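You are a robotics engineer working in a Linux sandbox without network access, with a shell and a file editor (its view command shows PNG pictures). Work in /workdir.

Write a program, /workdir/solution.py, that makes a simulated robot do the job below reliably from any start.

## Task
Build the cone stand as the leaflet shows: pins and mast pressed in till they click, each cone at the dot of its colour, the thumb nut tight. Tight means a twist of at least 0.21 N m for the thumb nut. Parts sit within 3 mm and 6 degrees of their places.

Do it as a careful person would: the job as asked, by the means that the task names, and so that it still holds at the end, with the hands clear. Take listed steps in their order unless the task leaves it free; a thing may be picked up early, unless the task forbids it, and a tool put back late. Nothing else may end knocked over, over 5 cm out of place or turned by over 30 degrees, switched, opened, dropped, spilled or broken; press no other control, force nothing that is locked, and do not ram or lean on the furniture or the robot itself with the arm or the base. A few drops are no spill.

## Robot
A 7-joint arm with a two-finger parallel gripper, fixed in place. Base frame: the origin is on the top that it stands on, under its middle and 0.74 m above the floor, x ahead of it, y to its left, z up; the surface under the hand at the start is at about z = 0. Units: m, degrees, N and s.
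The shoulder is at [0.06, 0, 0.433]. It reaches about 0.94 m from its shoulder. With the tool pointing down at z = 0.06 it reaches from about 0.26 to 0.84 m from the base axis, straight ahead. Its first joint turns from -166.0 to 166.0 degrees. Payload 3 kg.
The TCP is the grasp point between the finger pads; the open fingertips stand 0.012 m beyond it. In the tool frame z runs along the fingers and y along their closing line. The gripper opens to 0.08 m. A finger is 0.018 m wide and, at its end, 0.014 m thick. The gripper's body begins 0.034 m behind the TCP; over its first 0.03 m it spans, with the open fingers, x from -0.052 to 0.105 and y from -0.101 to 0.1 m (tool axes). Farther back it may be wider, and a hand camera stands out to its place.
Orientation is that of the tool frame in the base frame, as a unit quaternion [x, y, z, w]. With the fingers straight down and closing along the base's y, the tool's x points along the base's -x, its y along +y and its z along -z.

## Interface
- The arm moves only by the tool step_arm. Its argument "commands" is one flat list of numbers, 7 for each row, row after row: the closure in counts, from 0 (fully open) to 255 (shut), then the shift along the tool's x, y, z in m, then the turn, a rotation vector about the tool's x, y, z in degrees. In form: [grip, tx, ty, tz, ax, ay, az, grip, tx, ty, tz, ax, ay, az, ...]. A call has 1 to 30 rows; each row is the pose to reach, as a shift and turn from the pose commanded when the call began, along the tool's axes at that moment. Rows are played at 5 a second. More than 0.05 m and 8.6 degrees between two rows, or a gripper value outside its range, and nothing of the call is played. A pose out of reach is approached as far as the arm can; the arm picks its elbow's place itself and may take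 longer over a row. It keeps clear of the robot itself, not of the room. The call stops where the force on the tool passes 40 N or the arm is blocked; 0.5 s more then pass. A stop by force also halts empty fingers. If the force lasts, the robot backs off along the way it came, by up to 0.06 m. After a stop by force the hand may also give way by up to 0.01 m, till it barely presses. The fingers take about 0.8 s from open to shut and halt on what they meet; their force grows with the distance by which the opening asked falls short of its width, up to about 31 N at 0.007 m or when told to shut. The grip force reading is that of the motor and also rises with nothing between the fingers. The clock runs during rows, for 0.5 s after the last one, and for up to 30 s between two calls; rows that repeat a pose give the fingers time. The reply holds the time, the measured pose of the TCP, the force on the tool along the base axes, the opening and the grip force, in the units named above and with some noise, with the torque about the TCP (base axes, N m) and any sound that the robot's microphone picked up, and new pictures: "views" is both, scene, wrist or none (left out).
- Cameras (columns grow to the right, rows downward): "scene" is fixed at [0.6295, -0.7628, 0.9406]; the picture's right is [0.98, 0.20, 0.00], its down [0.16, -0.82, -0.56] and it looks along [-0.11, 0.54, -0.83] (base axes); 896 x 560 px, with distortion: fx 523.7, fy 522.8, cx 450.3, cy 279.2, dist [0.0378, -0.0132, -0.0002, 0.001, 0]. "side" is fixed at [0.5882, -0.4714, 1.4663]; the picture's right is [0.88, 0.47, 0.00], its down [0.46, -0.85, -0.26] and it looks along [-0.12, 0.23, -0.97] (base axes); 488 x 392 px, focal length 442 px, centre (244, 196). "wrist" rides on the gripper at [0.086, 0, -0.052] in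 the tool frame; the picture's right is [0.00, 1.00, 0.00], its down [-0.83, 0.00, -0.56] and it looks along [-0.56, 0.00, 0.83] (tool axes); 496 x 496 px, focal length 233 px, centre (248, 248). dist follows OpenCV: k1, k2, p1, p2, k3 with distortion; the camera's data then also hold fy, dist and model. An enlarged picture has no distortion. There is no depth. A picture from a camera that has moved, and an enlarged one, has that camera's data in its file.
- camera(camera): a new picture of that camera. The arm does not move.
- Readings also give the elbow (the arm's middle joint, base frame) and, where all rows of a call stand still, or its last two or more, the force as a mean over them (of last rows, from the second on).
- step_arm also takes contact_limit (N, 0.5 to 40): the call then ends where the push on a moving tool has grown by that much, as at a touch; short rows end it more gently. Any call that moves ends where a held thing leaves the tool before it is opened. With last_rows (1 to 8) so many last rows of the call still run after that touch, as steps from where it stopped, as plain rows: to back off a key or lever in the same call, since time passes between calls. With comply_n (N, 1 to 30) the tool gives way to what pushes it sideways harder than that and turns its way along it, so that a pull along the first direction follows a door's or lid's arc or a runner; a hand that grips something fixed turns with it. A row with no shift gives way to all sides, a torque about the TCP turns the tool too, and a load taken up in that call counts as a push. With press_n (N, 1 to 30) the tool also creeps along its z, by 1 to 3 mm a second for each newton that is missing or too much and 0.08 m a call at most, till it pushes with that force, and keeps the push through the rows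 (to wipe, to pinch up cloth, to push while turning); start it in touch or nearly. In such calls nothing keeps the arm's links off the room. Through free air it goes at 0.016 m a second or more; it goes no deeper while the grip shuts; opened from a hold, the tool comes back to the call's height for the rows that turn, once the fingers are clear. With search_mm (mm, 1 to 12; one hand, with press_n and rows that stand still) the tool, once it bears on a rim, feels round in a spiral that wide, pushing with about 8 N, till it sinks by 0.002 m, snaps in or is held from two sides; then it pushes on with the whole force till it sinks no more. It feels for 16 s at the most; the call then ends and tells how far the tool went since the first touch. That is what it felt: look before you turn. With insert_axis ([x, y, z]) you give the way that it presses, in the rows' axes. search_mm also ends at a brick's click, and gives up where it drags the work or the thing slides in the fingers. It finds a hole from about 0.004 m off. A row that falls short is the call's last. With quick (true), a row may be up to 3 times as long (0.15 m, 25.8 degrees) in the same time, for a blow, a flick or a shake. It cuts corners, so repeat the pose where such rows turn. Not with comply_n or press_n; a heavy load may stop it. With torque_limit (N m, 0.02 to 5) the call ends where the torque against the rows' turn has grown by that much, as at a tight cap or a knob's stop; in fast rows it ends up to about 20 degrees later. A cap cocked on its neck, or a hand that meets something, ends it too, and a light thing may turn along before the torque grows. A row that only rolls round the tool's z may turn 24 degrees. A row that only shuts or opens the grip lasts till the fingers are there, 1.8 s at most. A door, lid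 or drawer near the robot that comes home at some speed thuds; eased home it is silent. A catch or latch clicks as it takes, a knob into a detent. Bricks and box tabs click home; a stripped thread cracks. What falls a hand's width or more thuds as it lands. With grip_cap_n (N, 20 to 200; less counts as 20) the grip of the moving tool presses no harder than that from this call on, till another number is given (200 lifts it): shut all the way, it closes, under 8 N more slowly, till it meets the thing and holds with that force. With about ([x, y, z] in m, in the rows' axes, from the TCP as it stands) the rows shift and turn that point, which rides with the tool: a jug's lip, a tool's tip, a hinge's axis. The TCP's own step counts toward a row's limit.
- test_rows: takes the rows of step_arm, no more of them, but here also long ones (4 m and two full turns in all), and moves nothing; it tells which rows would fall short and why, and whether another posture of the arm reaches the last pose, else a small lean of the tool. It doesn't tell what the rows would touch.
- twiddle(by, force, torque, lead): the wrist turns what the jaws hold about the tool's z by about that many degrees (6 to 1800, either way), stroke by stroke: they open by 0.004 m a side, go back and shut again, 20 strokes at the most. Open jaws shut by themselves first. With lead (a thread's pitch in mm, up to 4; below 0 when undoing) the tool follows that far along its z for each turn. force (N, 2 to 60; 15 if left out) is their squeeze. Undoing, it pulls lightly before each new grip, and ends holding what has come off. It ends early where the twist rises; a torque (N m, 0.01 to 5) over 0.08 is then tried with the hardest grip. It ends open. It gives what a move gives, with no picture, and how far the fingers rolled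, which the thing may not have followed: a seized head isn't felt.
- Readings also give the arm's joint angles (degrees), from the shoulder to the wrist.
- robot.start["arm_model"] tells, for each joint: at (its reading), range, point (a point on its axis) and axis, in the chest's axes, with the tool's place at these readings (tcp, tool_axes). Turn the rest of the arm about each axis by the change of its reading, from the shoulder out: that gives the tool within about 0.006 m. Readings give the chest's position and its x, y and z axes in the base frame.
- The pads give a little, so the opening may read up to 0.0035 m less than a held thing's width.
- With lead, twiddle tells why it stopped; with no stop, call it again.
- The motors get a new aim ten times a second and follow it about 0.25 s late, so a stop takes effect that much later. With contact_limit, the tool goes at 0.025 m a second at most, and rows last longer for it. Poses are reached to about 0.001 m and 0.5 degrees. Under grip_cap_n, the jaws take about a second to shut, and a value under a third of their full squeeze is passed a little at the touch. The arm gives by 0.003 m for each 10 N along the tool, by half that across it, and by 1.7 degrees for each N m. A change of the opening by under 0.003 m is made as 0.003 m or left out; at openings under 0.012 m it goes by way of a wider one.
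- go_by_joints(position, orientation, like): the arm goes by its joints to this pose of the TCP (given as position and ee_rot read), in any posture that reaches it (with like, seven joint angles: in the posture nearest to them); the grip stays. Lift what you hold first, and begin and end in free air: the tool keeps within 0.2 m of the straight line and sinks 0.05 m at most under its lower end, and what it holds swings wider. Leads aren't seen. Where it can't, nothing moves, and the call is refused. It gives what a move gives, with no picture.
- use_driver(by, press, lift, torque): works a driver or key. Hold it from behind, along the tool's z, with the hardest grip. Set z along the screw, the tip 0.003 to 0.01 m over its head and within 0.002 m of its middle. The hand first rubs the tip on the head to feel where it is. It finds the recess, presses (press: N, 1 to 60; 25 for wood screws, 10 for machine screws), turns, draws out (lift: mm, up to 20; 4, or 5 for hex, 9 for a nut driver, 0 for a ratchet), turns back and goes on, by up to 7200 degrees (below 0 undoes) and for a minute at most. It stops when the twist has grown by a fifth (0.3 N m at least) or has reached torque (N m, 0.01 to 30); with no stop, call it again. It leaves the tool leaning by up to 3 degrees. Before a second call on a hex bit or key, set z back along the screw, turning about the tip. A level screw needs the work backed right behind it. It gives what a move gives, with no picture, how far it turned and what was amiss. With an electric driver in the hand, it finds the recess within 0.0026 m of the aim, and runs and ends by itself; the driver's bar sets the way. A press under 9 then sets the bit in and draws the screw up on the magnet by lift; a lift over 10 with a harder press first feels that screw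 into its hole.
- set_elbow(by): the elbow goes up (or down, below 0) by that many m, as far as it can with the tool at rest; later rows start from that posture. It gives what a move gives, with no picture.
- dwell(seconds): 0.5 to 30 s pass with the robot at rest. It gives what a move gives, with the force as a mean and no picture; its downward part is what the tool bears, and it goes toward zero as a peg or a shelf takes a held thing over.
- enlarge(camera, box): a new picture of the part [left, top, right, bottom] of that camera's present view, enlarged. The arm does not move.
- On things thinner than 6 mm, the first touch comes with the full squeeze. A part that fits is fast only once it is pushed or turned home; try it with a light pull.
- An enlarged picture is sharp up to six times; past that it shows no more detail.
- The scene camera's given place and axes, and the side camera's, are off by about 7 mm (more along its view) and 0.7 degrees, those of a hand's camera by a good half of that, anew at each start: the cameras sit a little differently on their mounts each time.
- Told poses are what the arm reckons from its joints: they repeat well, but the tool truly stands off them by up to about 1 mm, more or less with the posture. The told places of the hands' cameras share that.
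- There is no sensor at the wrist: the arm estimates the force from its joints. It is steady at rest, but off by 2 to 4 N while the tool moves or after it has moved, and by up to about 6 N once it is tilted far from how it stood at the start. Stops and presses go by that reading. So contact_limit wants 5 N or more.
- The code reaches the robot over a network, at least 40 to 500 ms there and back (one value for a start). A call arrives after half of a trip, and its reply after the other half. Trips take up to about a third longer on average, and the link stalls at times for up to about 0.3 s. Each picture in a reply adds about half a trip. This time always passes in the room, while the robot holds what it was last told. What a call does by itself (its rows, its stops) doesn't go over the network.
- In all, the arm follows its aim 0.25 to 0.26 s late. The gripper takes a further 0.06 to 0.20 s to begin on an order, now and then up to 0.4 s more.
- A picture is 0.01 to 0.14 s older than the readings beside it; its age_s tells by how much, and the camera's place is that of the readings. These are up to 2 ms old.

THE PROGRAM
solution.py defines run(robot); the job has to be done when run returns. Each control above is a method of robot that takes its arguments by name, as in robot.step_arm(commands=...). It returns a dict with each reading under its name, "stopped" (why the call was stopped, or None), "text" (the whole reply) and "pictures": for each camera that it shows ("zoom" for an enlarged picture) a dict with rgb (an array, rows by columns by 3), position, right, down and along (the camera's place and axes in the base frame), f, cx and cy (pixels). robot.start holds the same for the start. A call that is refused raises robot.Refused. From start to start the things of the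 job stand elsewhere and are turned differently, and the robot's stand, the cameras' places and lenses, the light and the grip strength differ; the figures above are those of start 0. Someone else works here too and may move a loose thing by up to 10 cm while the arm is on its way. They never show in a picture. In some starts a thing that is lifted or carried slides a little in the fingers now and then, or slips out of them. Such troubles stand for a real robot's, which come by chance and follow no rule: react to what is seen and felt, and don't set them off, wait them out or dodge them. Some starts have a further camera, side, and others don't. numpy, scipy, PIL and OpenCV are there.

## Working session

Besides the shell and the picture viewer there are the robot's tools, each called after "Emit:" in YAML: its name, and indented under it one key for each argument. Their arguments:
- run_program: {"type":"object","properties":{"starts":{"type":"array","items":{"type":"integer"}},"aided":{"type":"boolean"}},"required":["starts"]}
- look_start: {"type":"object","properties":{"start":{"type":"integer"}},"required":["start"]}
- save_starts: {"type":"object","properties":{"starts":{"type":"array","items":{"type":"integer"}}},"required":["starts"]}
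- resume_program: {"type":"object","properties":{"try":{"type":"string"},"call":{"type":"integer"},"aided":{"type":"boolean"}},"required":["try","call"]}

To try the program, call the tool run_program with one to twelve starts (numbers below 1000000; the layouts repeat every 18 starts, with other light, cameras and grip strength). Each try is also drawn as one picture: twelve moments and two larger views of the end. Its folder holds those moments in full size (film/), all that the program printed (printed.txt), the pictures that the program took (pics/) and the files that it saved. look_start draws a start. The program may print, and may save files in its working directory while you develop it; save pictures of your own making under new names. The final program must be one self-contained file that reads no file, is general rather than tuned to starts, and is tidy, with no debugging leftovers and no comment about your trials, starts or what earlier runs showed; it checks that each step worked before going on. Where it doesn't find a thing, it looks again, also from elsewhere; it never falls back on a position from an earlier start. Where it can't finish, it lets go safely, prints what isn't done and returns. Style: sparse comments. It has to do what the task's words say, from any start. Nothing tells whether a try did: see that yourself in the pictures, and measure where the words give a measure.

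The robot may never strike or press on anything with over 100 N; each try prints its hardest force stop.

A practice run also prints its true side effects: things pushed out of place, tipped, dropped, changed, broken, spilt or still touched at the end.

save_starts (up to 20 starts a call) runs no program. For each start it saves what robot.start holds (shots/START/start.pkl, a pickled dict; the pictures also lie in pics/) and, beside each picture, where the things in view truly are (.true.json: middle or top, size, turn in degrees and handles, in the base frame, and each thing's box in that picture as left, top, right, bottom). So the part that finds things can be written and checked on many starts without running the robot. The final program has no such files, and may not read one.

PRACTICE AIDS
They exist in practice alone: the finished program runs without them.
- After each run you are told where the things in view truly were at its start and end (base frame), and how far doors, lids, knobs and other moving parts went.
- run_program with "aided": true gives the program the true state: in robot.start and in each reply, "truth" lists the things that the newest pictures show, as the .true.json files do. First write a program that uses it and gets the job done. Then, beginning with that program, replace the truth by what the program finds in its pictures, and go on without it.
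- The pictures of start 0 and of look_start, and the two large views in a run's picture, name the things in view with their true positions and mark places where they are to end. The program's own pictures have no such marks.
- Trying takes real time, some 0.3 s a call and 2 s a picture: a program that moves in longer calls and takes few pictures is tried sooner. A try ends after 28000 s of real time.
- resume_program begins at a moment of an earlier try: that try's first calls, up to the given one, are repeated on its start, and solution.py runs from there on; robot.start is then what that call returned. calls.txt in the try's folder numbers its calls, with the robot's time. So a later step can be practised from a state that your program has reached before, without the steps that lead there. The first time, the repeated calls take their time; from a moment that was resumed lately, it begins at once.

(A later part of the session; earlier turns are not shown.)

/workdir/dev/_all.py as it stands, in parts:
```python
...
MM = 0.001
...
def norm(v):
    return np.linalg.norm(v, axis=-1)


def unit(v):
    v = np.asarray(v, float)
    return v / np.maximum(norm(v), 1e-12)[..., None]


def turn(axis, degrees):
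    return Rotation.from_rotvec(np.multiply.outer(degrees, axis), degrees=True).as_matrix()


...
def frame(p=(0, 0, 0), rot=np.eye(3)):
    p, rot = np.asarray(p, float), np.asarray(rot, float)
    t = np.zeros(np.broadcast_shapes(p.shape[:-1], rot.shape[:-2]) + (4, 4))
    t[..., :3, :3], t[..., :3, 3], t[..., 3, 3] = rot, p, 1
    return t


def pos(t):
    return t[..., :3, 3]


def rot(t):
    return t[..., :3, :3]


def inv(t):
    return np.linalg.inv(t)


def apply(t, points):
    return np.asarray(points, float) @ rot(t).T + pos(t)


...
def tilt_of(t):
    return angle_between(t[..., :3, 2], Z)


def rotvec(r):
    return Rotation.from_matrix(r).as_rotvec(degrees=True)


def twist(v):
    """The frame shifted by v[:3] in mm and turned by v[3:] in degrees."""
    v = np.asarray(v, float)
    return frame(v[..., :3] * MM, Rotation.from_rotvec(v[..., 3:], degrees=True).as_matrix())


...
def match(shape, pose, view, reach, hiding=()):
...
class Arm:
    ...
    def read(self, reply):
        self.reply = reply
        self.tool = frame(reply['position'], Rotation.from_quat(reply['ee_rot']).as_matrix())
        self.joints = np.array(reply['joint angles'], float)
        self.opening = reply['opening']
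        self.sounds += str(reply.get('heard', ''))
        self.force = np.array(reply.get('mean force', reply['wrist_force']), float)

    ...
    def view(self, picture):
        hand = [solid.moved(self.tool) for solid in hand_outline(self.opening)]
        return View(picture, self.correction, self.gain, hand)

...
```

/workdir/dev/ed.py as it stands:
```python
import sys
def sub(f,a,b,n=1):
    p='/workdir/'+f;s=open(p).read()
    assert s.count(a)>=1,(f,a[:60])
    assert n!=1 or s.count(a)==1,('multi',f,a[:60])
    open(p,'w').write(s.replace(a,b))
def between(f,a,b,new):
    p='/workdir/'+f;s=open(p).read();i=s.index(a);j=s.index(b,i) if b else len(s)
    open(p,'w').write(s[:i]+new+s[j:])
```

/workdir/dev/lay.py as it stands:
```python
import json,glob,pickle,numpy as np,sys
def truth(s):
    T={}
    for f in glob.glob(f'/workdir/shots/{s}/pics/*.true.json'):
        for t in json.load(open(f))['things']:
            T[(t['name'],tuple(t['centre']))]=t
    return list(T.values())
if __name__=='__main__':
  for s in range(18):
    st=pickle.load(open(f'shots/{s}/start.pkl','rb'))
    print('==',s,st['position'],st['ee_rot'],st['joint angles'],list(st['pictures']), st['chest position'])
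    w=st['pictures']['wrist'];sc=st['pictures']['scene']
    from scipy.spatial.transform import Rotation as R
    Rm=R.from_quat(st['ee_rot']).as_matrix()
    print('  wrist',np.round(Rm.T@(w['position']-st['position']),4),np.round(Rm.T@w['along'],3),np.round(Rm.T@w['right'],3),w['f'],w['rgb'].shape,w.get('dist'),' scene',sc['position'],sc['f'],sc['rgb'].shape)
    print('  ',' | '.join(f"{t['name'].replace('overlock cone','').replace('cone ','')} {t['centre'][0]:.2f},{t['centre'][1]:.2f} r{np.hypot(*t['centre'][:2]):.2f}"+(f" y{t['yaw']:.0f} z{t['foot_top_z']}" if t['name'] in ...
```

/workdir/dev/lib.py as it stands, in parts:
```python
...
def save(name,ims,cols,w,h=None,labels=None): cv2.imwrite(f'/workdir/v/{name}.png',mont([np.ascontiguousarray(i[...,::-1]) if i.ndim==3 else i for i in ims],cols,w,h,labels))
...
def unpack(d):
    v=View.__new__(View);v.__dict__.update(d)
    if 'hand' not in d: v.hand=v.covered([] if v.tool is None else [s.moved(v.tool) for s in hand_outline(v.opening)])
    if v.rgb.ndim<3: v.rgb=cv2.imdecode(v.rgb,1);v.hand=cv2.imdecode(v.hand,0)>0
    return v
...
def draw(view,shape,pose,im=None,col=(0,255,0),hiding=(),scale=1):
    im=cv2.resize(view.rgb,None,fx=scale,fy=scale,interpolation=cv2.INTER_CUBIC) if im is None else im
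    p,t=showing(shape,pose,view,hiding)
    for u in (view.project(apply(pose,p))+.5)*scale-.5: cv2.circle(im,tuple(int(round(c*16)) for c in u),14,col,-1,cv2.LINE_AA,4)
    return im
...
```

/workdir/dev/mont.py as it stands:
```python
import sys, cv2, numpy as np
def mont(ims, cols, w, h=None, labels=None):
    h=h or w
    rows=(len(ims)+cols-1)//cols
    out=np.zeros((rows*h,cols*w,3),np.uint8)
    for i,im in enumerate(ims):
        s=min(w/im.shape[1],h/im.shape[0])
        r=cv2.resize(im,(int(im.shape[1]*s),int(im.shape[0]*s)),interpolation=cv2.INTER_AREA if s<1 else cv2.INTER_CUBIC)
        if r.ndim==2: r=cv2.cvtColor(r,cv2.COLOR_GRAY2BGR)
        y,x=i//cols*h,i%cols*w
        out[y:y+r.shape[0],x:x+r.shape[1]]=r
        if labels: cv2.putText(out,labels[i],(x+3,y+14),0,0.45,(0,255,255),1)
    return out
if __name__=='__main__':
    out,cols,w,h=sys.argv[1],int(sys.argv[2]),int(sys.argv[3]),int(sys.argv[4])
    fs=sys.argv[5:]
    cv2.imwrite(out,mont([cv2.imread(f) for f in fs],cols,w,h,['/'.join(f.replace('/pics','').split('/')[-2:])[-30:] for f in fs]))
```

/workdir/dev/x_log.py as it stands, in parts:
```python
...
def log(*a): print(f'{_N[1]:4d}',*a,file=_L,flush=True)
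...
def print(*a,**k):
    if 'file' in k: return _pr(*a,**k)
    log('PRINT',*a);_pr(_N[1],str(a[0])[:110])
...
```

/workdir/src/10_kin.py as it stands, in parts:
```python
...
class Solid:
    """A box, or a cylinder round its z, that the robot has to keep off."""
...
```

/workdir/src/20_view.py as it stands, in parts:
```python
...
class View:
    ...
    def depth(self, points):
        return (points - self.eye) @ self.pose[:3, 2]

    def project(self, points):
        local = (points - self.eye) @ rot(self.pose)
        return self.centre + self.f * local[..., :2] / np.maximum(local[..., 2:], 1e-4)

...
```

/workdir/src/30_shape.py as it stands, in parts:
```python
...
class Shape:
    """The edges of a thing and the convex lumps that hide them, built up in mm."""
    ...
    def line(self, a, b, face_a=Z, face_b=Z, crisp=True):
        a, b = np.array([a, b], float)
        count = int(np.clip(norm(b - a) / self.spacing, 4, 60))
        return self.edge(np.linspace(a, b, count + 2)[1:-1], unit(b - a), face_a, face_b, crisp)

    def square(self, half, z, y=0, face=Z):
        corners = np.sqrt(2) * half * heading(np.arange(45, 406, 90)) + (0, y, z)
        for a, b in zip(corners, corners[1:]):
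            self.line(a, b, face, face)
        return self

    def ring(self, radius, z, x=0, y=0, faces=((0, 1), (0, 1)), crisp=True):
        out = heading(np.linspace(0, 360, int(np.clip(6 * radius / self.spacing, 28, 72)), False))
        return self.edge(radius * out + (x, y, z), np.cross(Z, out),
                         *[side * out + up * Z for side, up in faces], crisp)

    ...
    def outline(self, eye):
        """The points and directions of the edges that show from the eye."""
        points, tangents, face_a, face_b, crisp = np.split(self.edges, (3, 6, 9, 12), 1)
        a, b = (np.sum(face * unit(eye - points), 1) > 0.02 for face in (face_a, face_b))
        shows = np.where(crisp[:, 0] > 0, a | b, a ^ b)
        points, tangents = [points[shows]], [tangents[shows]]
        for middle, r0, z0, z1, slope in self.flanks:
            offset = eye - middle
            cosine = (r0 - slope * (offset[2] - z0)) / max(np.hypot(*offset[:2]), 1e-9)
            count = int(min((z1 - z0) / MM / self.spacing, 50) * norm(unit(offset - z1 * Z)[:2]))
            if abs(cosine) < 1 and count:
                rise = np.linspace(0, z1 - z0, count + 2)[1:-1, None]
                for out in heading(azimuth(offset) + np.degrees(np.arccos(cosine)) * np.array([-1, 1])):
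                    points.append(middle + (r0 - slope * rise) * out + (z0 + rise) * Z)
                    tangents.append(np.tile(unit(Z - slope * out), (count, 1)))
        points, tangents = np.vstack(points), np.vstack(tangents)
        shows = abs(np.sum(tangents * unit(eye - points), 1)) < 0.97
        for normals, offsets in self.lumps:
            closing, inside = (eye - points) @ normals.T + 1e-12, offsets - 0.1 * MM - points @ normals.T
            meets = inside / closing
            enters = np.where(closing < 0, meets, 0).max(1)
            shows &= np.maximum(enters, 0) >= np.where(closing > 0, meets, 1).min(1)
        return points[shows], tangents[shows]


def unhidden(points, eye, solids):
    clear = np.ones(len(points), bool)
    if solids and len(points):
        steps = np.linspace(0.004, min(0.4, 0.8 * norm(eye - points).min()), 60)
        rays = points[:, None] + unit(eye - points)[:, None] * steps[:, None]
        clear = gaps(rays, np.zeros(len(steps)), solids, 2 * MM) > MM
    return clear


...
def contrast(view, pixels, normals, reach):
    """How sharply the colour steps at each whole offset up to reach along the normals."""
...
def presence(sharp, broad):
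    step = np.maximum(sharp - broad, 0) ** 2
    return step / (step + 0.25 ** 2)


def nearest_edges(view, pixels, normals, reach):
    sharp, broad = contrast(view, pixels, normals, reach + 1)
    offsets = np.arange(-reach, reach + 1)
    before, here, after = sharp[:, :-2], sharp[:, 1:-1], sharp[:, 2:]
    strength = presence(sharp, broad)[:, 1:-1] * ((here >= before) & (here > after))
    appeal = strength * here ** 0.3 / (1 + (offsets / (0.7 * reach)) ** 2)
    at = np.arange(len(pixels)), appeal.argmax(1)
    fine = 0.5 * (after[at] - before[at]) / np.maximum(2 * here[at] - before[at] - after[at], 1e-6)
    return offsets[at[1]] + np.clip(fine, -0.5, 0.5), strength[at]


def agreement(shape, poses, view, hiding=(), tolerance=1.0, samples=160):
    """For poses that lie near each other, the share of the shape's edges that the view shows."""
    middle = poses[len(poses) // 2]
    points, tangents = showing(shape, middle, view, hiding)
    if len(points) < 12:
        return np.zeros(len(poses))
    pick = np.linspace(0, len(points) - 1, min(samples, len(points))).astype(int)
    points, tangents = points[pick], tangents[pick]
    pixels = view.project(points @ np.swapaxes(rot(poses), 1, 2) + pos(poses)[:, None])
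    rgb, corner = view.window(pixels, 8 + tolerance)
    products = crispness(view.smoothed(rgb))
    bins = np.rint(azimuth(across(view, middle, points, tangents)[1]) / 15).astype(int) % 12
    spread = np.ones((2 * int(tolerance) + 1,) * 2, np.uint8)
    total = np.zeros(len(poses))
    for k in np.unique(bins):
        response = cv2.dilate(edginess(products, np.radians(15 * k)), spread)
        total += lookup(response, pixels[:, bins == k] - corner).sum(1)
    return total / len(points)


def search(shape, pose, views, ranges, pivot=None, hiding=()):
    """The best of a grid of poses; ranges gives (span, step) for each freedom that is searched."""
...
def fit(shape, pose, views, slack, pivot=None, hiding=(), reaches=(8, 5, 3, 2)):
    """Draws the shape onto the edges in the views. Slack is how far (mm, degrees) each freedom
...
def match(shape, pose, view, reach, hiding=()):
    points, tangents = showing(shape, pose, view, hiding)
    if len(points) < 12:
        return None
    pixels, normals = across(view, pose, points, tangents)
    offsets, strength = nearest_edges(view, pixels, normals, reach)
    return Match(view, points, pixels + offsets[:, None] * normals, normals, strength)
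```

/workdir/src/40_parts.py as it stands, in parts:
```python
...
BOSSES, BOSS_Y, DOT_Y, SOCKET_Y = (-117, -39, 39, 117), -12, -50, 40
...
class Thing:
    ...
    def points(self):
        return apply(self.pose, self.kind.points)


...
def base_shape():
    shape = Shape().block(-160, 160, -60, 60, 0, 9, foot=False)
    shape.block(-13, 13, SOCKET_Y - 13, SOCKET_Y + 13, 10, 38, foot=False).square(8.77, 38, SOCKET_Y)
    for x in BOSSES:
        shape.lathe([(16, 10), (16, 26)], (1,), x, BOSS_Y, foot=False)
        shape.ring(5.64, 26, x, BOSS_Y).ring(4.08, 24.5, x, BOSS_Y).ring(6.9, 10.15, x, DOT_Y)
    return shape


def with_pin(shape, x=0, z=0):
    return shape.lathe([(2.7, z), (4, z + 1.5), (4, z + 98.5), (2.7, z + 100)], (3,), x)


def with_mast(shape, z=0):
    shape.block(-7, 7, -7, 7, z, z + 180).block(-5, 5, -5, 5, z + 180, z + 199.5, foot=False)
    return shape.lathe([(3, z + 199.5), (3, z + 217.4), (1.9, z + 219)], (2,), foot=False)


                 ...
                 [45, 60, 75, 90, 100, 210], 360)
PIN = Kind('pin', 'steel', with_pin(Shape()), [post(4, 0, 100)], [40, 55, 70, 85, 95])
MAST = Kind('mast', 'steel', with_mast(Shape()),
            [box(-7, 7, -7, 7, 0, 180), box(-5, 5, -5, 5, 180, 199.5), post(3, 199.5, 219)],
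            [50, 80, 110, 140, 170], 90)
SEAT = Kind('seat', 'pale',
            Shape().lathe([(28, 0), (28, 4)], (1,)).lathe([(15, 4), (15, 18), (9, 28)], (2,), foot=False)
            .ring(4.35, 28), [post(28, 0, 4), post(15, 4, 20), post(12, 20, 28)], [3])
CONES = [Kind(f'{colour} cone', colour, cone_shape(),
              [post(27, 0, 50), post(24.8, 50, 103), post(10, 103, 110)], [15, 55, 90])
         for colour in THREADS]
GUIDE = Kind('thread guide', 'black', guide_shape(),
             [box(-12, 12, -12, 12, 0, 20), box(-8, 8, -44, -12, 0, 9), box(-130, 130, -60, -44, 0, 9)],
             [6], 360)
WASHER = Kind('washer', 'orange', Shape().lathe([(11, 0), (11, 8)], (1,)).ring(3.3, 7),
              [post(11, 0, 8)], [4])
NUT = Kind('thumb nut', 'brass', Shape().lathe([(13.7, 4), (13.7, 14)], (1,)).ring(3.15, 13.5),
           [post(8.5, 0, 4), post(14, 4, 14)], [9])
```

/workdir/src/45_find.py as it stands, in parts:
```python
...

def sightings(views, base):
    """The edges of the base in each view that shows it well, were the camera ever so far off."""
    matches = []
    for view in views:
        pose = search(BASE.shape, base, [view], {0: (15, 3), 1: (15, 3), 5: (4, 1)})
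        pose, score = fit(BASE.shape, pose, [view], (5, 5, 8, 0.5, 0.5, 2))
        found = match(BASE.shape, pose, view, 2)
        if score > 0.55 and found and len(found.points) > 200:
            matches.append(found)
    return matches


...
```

```bash
cd /workdir && python - <<'EOF'
import sys;sys.path.insert(0,'dev')
from ed import *
between('src/30_shape.py','        shows = abs(np.sum(tangents','def unhidden','''        shows = abs(np.sum(tangents * unit(eye - points), 1)) < 0.97
        starts = points + 2.5 * MM * unit(eye - points)
        for normals, offsets in self.lumps:
            closing = (eye - starts) @ normals.T + 1e-12
            meets = (offsets - 0.1 * MM - starts @ normals.T) / closing
            enters = np.where(closing < 0, meets, 0).max(1)
            shows &= np.maximum(enters, 0) >= np.where(closing > 0, meets, 1).min(1)
        return points[shows], tangents[shows]


''')
between('src/30_shape.py','def nearest_edges','def agreement','''def nearest_edges(view, pixels, normals, reaches):
    reach = int(np.ceil(reaches.max()))
    sharp, broad = contrast(view, pixels, normals, reach + 1)
    offsets = np.arange(-reach, reach + 1)
    away = abs(offsets) / reaches[:, None]
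    before, here, after = sharp[:, :-2], sharp[:, 1:-1], sharp[:, 2:]
    strength = presence(sharp, broad)[:, 1:-1] * ((here >= before) & (here > after) & (away <= 1))
    at = np.arange(len(pixels)), np.argmax(strength * here ** 0.3 / (1 + 2 * away ** 2), 1)
    fine = 0.5 * (after[at] - before[at]) / np.maximum(2 * here[at] - before[at] - after[at], 1e-6)
    return offsets[at[1]] + np.clip(fine, -0.5, 0.5), strength[at]


''')
sub('src/30_shape.py','''    offsets, strength = nearest_edges(view, pixels, normals, reach)
''','''    depths = view.depth(apply(pose, points))
    reaches = np.maximum(np.rint(reach * depths.min() / depths), 2)
    offsets, strength = nearest_edges(view, pixels, normals, reaches)
''')
sub('src/30_shape.py','self.spacing, 4, 60))','self.spacing, 8, 60))')
sub('src/40_parts.py','.square(8.77, 38, SOCKET_Y)\n','\n    shape.square(8.77, 38, SOCKET_Y).square(7.21, 36.5, SOCKET_Y)\n')
sub('src/40_parts.py',"with_pin(Shape())","with_pin(Shape(5))")
sub('src/40_parts.py',"with_mast(Shape())","with_mast(Shape(8))")
sub('src/40_parts.py',".ring(3.3, 7)",".ring(4.2, 8)")
sub('src/30_shape.py','''            count = int(min((z1 - z0) / MM / self.spacing, 50) * norm(unit(offset - z1 * Z)[:2]))
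''','''            length = (z1 - z0) / MM
            count = min(max(length / self.spacing, 8), length / 1.5, 50)
            count = int(count * norm(unit(offset - z1 * Z)[:2]))
''')
sub('src/45_find.py','''def sightings(''','''def between_fingers(kind, pose, tool, view, hiding):
    """Fits a held part; between the pads it can only have slid and turned in their plane."""
    pose, score = first = fit(kind.shape, pose, [view], (1, 0.4, 0.7, 0.3, 0.7, 1), tool, hiding)
    if score > 0.85:
        return first
    step = min(np.degrees(1.2 * MM / norm(apply(pose, kind.points) - pos(tool)).max()), 1.5)
    others = []
    for tilt in np.arange(-24, 25, 6):
        turned = tool @ frame(rot=turn(Y, tilt)) @ inv(tool) @ pose
        ranges = {0: (12, 1), 2: (12, 1.5), 4: (3, step)}
        guess = search(kind.shape, turned, [view], ranges, tool, hiding)
        others.append(fit(kind.shape, guess, [view], (2, 0.4, 2, 0.5, 2, 2), tool, hiding))
    best = max(others, key=lambda result: result[1])
    return best if best[1] > score + 0.06 else first


def sightings(''')
EOF
cat > dev/t_hold.py <<'EOF'
exec(open('/workdir/dev/lib.py').read())
KK={k.name:k for k in [PIN,MAST,SEAT,GUIDE,WASHER,NUT]+CONES}
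def one(a):
    run,n=a;rng=np.random.default_rng(n)
    d,name,g,p,h=pickle.load(open(f'/workdir/runs/{run}/fits/{n:03d}.pkl','rb'));v=unpack(d);k=KK[name[0]];h=[Solid(*x) for x in h];T=d['tool']
    t=time.time();q,sc=between_fingers(k,g,T,v,h)
    e=lambda a,b:(pos(inv(T)@a)-pos(inv(T)@b))/MM
    out=f'{run[-2:]} {n} {name[0][:8]} {sc:.2f} {np.round(e(q,g),1)} |'
    for i in range(3):
        g2=T@twist([rng.uniform(-7,7),0,rng.uniform(-6,6),0,rng.uniform(-8,8),0])@inv(T)@q
        q2,s2=between_fingers(k,g2,T,v,h);out+=f' {s2:.2f}:{norm(e(q2,q)):.1f}'
    return out+f' {time.time()-t:.0f}s'
if __name__=='__main__':
    J=[]
    for run in ('012_start32','012_start33','012_start26'):
        prev=None;seen={}
        for l in open(f'/workdir/runs/{run}/log.txt'):
            if 'PICK' in l: c=0;prev=l
            if '] hand' in l:
                call=l.split()[0]
                if call not in seen:
                    seen[call]=1;c+=1
                    if c==2 or (c==1 and 'pin' not in l and 'seat' not in l and 'cone' not in l): J.append((run,int(l.split()[2])))
    from multiprocessing import Pool
    cv2.setNumThreads(1)
    with Pool(2) as p:
        for o in p.imap(one,J): print(o,flush=True)
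EOF
OMP_NUM_THREADS=1 OPENBLAS_NUM_THREADS=1 timeout 560 python dev/t_hold.py
```

```text
32 5 pin 0.72 [ 0.2 -0.5 -0.3] | 0.72:0.2 0.67:1.6 0.68:1.0 2s
32 13 pin 0.73 [-0.1 -0.4 -0.3] | 0.73:0.2 0.74:1.3 0.70:2.0 2s
32 21 pin 0.76 [-0.  -0.3 -0.4] | 0.75:0.3 0.76:0.1 0.76:1.0 2s
32 29 pin 0.72 [0.8 0.4 0.1] | 0.72:0.5 0.72:0.6 0.72:0.5 2s
32 124 seat 0.86 [-0.2  0.1 -0. ] | 0.86:0.0 0.86:0.0 0.85:0.3 2s
32 136 seat 0.86 [ 0.1 -0.1  0.4] | 0.86:0.0 0.86:0.0 0.86:0.0 2s
32 144 seat 0.90 [-0.1 -0.  -0. ] | 0.90:0.1 0.90:0.1 0.90:0.1 2s
32 152 seat 0.88 [0.1 0.2 0.3] | 0.88:0.1 0.88:0.0 0.88:0.1 3s
32 160 yellow c 0.92 [ 0.4 -0.1 -0.4] | 0.93:0.2 0.93:0.1 0.93:0.1 3s
32 167 green co 0.34 [-32.6   1.3 -30.5] | 0.45:10.6 0.46:12.0 0.43:11.3 4s
32 196 red cone 0.91 [ 1.  -0.4 -0.1] | 0.90:0.1 0.91:0.0 0.92:0.1 3s
32 204 blue con 0.83 [ 0.  -0.4 -0. ] | 0.84:0.2 0.84:0.2 0.84:0.2 5s
32 210 mast 0.81 [ 0.2 -0.7  0.4] | 0.83:1.6 0.82:0.0 0.84:1.5 4s
32 212 mast 0.83 [-0.3  0.6 -0.1] | 0.86:6.4 0.81:6.3 0.83:0.1 4s
32 218 thread g 0.81 [ 0.4 -0.1 -0. ] | 0.81:0.2 0.81:0.1 0.78:0.3 6s
32 220 thread g 0.79 [-0.1  0.   0.1] | 0.69:0.6 0.70:0.5 0.79:0.1 6s
32 226 washer 0.90 [-0.3 -0.3  0.3] | 0.90:0.7 0.90:0.7 0.90:0.8 1s
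32 228 washer 0.94 [-0.   0.  -0.3] | 0.93:1.1 0.95:0.1 0.95:0.1 1s
32 234 thumb nu 0.76 [-0.  -0.1  0.2] | 0.78:0.2 0.75:0.1 0.78:0.1 2s
32 236 thumb nu 0.85 [-0.3 -0.1 -0.2] | 0.85:0.3 0.85:0.1 0.85:0.3 2s
33 5 pin 0.89 [-0.2 -0.   0.1] | 0.84:1.3 0.83:1.4 0.88:0.7 1s
33 13 pin 0.74 [-0.1 -0.3 -0.3] | 0.74:0.2 0.74:0.4 0.71:5.5 2s
33 21 pin 0.78 [ 0.1 -0.1 -0.1] | 0.78:0.0 0.78:1.2 0.71:2.4 2s
33 29 pin 0.83 [ 0.9  0.  -0.5] | 0.87:1.4 0.82:0.0 0.82:0.1 2s
33 37 seat 0.91 [0.1 0.2 0.1] | 0.91:0.1 0.90:0.2 0.91:0.1 2s
33 45 seat 0.85 [-0.4  0.1 -0.2] | 0.85:0.1 0.85:0.1 0.86:0.0 3s
33 53 seat 0.85 [-0.2  0.2  0.1] | 0.85:0.1 0.86:0.1 0.85:0.0 3s
33 61 seat 0.86 [ 0.   0.1 -0.4] | 0.86:0.0 0.86:0.1 0.86:0.0 2s
33 69 yellow c 0.81 [ 0.2  0.3 -0.1] | 0.83:0.2 0.81:0.1 0.83:0.2 5s
33 77 green co 0.84 [-0.1  0.2  0.2] | 0.84:0.0 0.85:0.1 0.84:0.0 5s
33 85 red cone 0.93 [ 0.9 -0.3 -0. ] | 0.93:0.1 0.93:0.0 0.92:0.1 3s
33 93 blue con 0.85 [-0.1 -0.3  0.4] | 0.85:0.0 0.85:0.0 0.85:0.1 3s
33 99 mast 0.79 [ 2.  -0.2  0.5] | 0.80:0.4 0.80:0.4 0.80:0.4 4s
33 101 mast 0.83 [ 1.9  0.2 -0.4] | 0.80:0.3 0.80:0.2 0.77:0.7 4s
33 149 thread g 0.79 [-0.3 -0.   0. ] | 0.86:0.4 0.86:0.4 0.86:0.4 6s
33 151 thread g 0.82 [ 0.4  0.1 -0.2] | 0.80:0.2 0.81:0.2 0.82:0.2 6s
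33 157 washer 0.96 [ 0.1 -0.1  0.2] | 0.96:0.1 0.96:0.2 0.96:0.2 1s
33 159 washer 0.86 [-0.2  0.3  0.2] | 0.86:0.4 0.86:0.1 0.87:0.1 1s
33 165 thumb nu 0.86 [-0.3  0.2 -0.2] | 0.85:0.2 0.83:0.8 0.87:0.2 1s
33 167 thumb nu 0.85 [-0.1  0.1 -0.3] | 0.86:0.2 0.85:0.1 0.86:0.2 1s
26 5 pin 0.93 [ 0.6 -0.6 -0.4] | 0.94:1.4 0.93:0.0 0.95:0.6 2s
26 13 pin 0.84 [-0.3  0.2 -0.2] | 0.85:0.1 0.85:0.5 0.76:2.0 2s
26 21 pin 0.87 [ 0.1  0.1 -0.2] | 0.86:0.4 0.87:0.1 0.87:0.2 1s
26 29 pin 0.72 [ 0.6 -0.4 -0.2] | 0.73:0.1 0.72:0.0 0.73:0.1 2s
26 115 seat 0.88 [-0.1  0.1  0.1] | 0.88:0.0 0.88:0.0 0.88:0.0 2s
26 123 seat 0.91 [0.2 0.  0.1] | 0.91:0.1 0.91:0.0 0.91:0.1 2s
26 131 seat 0.80 [ 0.3  0.3 -0.3] | 0.81:0.0 0.80:0.0 0.81:0.0 3s
26 139 seat 0.89 [ 0.3  0.2 -0.3] | 0.89:0.0 0.89:0.0 0.89:0.0 2s
26 146 yellow c 0.72 [-0.1 -0.7 -0.1] | 0.72:0.0 0.72:0.0 0.72:0.0 4s
```

```bash
cd /workdir && grep "fit 16[4-9]\|fit 17[0-9]" runs/012_start32/log.txt | sed "s/  */ /g" | cut -c1-110; cat > /tmp/a.py <<'EOF'
exec(open('/workdir/dev/lib.py').read())
KK={k.name:k for k in [PIN,MAST,SEAT,GUIDE,WASHER,NUT]+CONES}
ims=[];ims2=[]
for run,n in (('33',13),('32',5),('32',21),('32',212),('33',99),('33',101)):
    d,name,g,p,h=pickle.load(open(f'runs/012_start{run}/fits/{n:03d}.pkl','rb'));v=unpack(d);k=KK[name[0]];h=[Solid(*x) for x in h];T=d['tool']
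    q,sc=between_fingers(k,g,T,v,h)
    m=match(k.shape,q,v,2,h)
    im=cv2.resize(v.rgb,None,fx=4,fy=4,interpolation=cv2.INTER_CUBIC)
    for u,s in zip((v.project(apply(q,m.points))+.5)*4-.5,m.strength): cv2.circle(im,tuple(int(c) for c in u),1,(int(255*(1-s)),int(255*s),0),-1)
    for L,z in((ims,0),(ims2,k.height)):
        c=v.project(apply(q,z*Z))*4;L.append(cv2.getRectSubPix(im,(320,320),tuple(map(float,c))))
save('a',ims+ims2,6,320,320)
EOF
python /tmp/a.py
```

```text
 415 fit 164 ['green cone'] [779.15 202.62 0. ] 0.82 n228 [ 0.14 -0.07 0. 0. 0. 0. ]
 417 fit 165 ['green cone'] [779.11 202.76 0. ] 0.75 n238 [-0.04 0.14 0. 0. 0. 0. ]
 421 fit 166 ['green cone'] hand 0.23 n209 [-0.1 -0.57 -0.02 -0.11 -0.5 -0.01]
 422 fit 167 ['green cone'] hand 0.29 n121 [-3.64 -0.06 1.78 0.07 1.63 0.09]
 422 fit 168 ['green cone'] hand 0.32 n161 [ 2.62 -0.06 -1.49 0.05 -0.43 -0.27]
 422 fit 169 ['green cone'] hand 0.29 n196 [ 1.27 -0.16 -0.55 -0.62 -0.61 -1.8 ]
 422 fit 170 ['green cone'] hand 0.35 n212 [-2.96 -0.02 2.1 -0.34 2.39 -0.32]
 422 fit 171 ['green cone'] hand 0.44 n216 [-5.69 0.12 3.41 -0.37 4.12 0.03]
 422 fit 172 ['green cone'] hand 0.47 n218 [-2.51 0.34 1.27 0.07 2.97 -1.08]
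 422 fit 173 ['green cone'] hand 0.43 n164 [-1.4 -0.21 0.17 1.32 1.27 -0.45]
 422 fit 174 ['green cone'] hand 0.28 n168 [ 0.33 0.07 -0.02 1.5 -1.16 -3.26]
 422 fit 175 ['green cone'] hand 0.21 n156 [-1.45 -0.67 0.82 1.43 -0.58 -0.17]
 426 fit 176 ['base'] [538.68 283.16 0. ] 0.86 n275 [0.16 0.17 0. 0. 0. 0.08]
 427 fit 177 ['green cone'] hand 0.41 n218 [ 0.17 -0.1 0.03 0.32 0.55 -0.4 ]
 428 fit 178 ['green cone'] hand 0.27 n168 [ 1.65 0.51 -0.76 -0.43 -0.76 -0.08]
 428 fit 179 ['green cone'] hand 0.32 n202 [ 1.24 -0.11 0.4 0.66 0.98 0.62]
```

View /workdir/v/a.png

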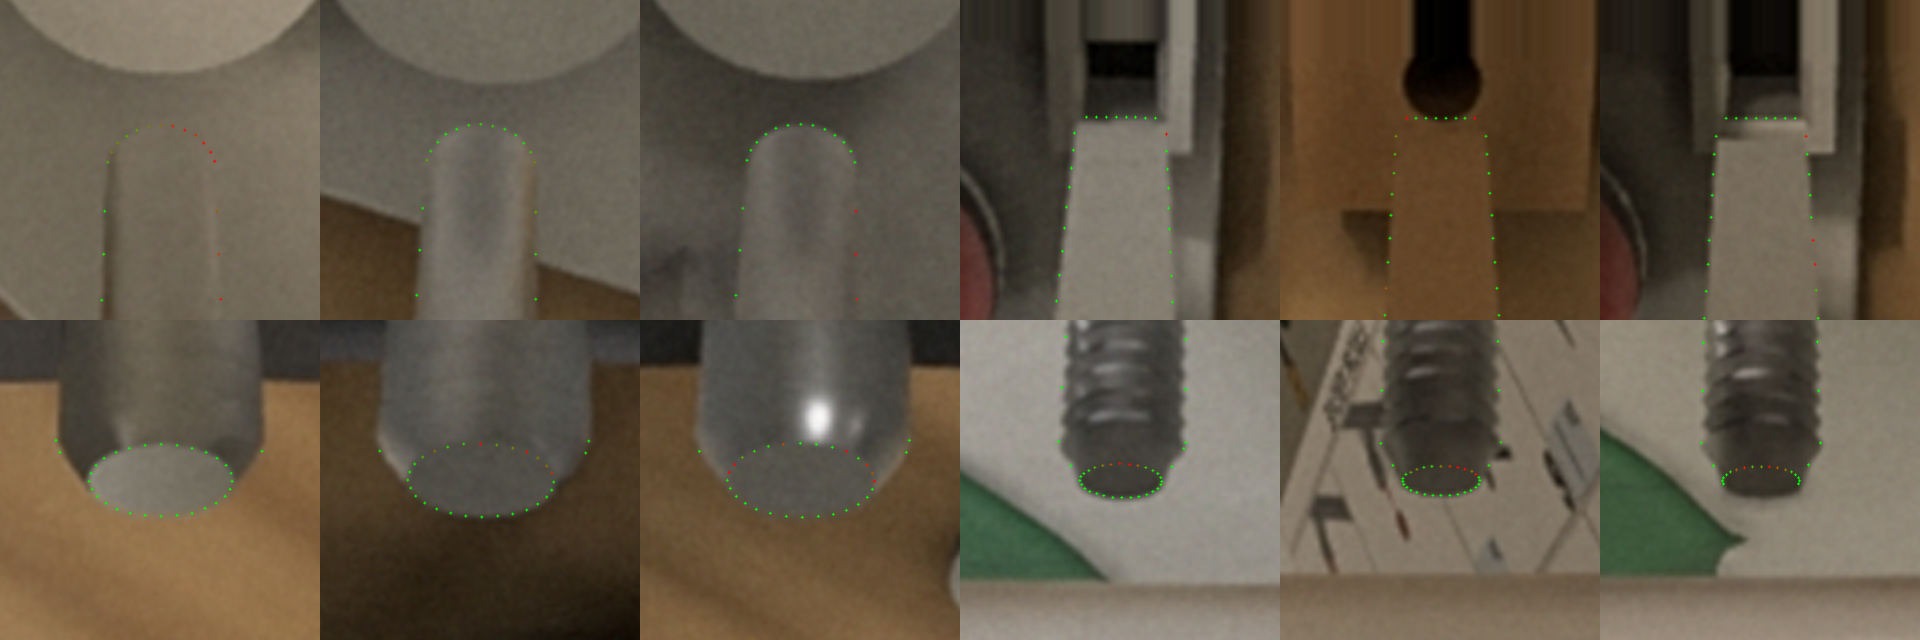

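```bash
cd /workdir && grep "fit 18[0-9]\|fit 19[0-2]" runs/012_start32/log.txt | sed "s/  */ /g" | cut -c1-110; cat > /tmp/a.py <<'EOF'
exec(open('/workdir/dev/lib.py').read())
KK={k.name:k for k in [PIN,MAST,SEAT,GUIDE,WASHER,NUT]+CONES}
ims=[];H=None
for run,n in (('32',166),('32',177),('32',188),('32',190)):
    d,name,g,p,h=pickle.load(open(f'runs/012_start{run}/fits/{n:03d}.pkl','rb'));v=unpack(d)
    if name[0] not in KK: continue
    k=KK[name[0]];h=[Solid(*x) for x in h];T=d['tool']
    if H is None: H=inv(T)@g
    q,sc=between_fingers(k,T@H,T,v,h);D=inv(T)@q@inv(H)
    print(n,sc,pos(D)/MM,rotvec(rot(D)),d['opening'],180-tilt_of(T),tilt_of(q))
    ims.append(draw(v,k.shape,T@H,draw(v,k.shape,q,col=(255,255,0)),col=(255,0,0)))
save('a',ims,4,496,496)
EOF
python /tmp/a.py
```

```text
 428 fit 180 ['green cone'] hand 0.88 n220 [-1.96 -0.37 0.84 -0.55 6.86 -0.17]
 428 fit 181 ['green cone'] hand 0.88 n222 [-1.17 -0.38 0.11 -0.56 1.1 0.16]
 428 fit 182 ['green cone'] hand 0.87 n222 [ 2.84 -0.31 -0.03 -0.55 -2.68 0.8 ]
 428 fit 183 ['green cone'] hand 0.40 n235 [ 0.87 -0.24 0.54 -0.57 -0.1 2.09]
 428 fit 184 ['green cone'] hand 0.34 n224 [ 0.51 -0.02 -0.01 0.22 -0.27 -0.15]
 428 fit 185 ['green cone'] hand 0.24 n174 [ 0.24 -0.09 -0.2 0.66 -0.58 -0.64]
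 428 fit 186 ['green cone'] hand 0.27 n172 [-0.37 -0.14 -0.15 0.35 0.31 0.8 ]
 432 fit 187 ['base'] [538.35 283.15 0. ] 0.81 n335 [-0.33 -0.02 0. 0. 0. -0.02]
 433 fit 188 ['green cone'] hand 0.89 n221 [-0.55 -0.27 1.07 -0.31 0.34 0.05]
 435 fit 189 ['base'] [538.58 283.15 0. ] 0.80 n329 [ 0.23 -0. 0. 0. 0. 0.01]
 436 fit 190 ['green cone'] hand 0.86 n222 [-0.19 0. -0.13 -0.07 0.07 0. ]
 442 fit 191 ['green cone'] [499.95 271.19 29.83] 0.78 n203 [ 0.12 0.83 -0.17 0.07 -0.03 -0. ]
 449 fit 192 ['red cone'] [886.03 273.03 0. ] 0.81 n239 [0.81 0.04 0. 0. 0. 0. ]
166 0.4456291173406592 [-10.1702  -0.1976   1.233 ] [-1.0044  2.3635 -0.5132] 0.0428 0.2562078287047598 2.4600963829899376
177 0.3921762420012515 [-7.3999  0.0744 11.8439] [ 0.4164  9.0193 -1.423 ] 0.0428 7.845298095443297 1.2288881552504276
188 0.4591047925448071 [-6.9916 -0.1832  9.529 ] [-0.5724  0.8382  0.8071] 0.0428 0.4725365833521096 0.8799984449921715
190 0.4562007505913828 [-5.5593 -0.0413  9.0922] [-0.4044 -1.2418  0.1601] 0.0428 0.4725365833521096 1.2397088797698648
```

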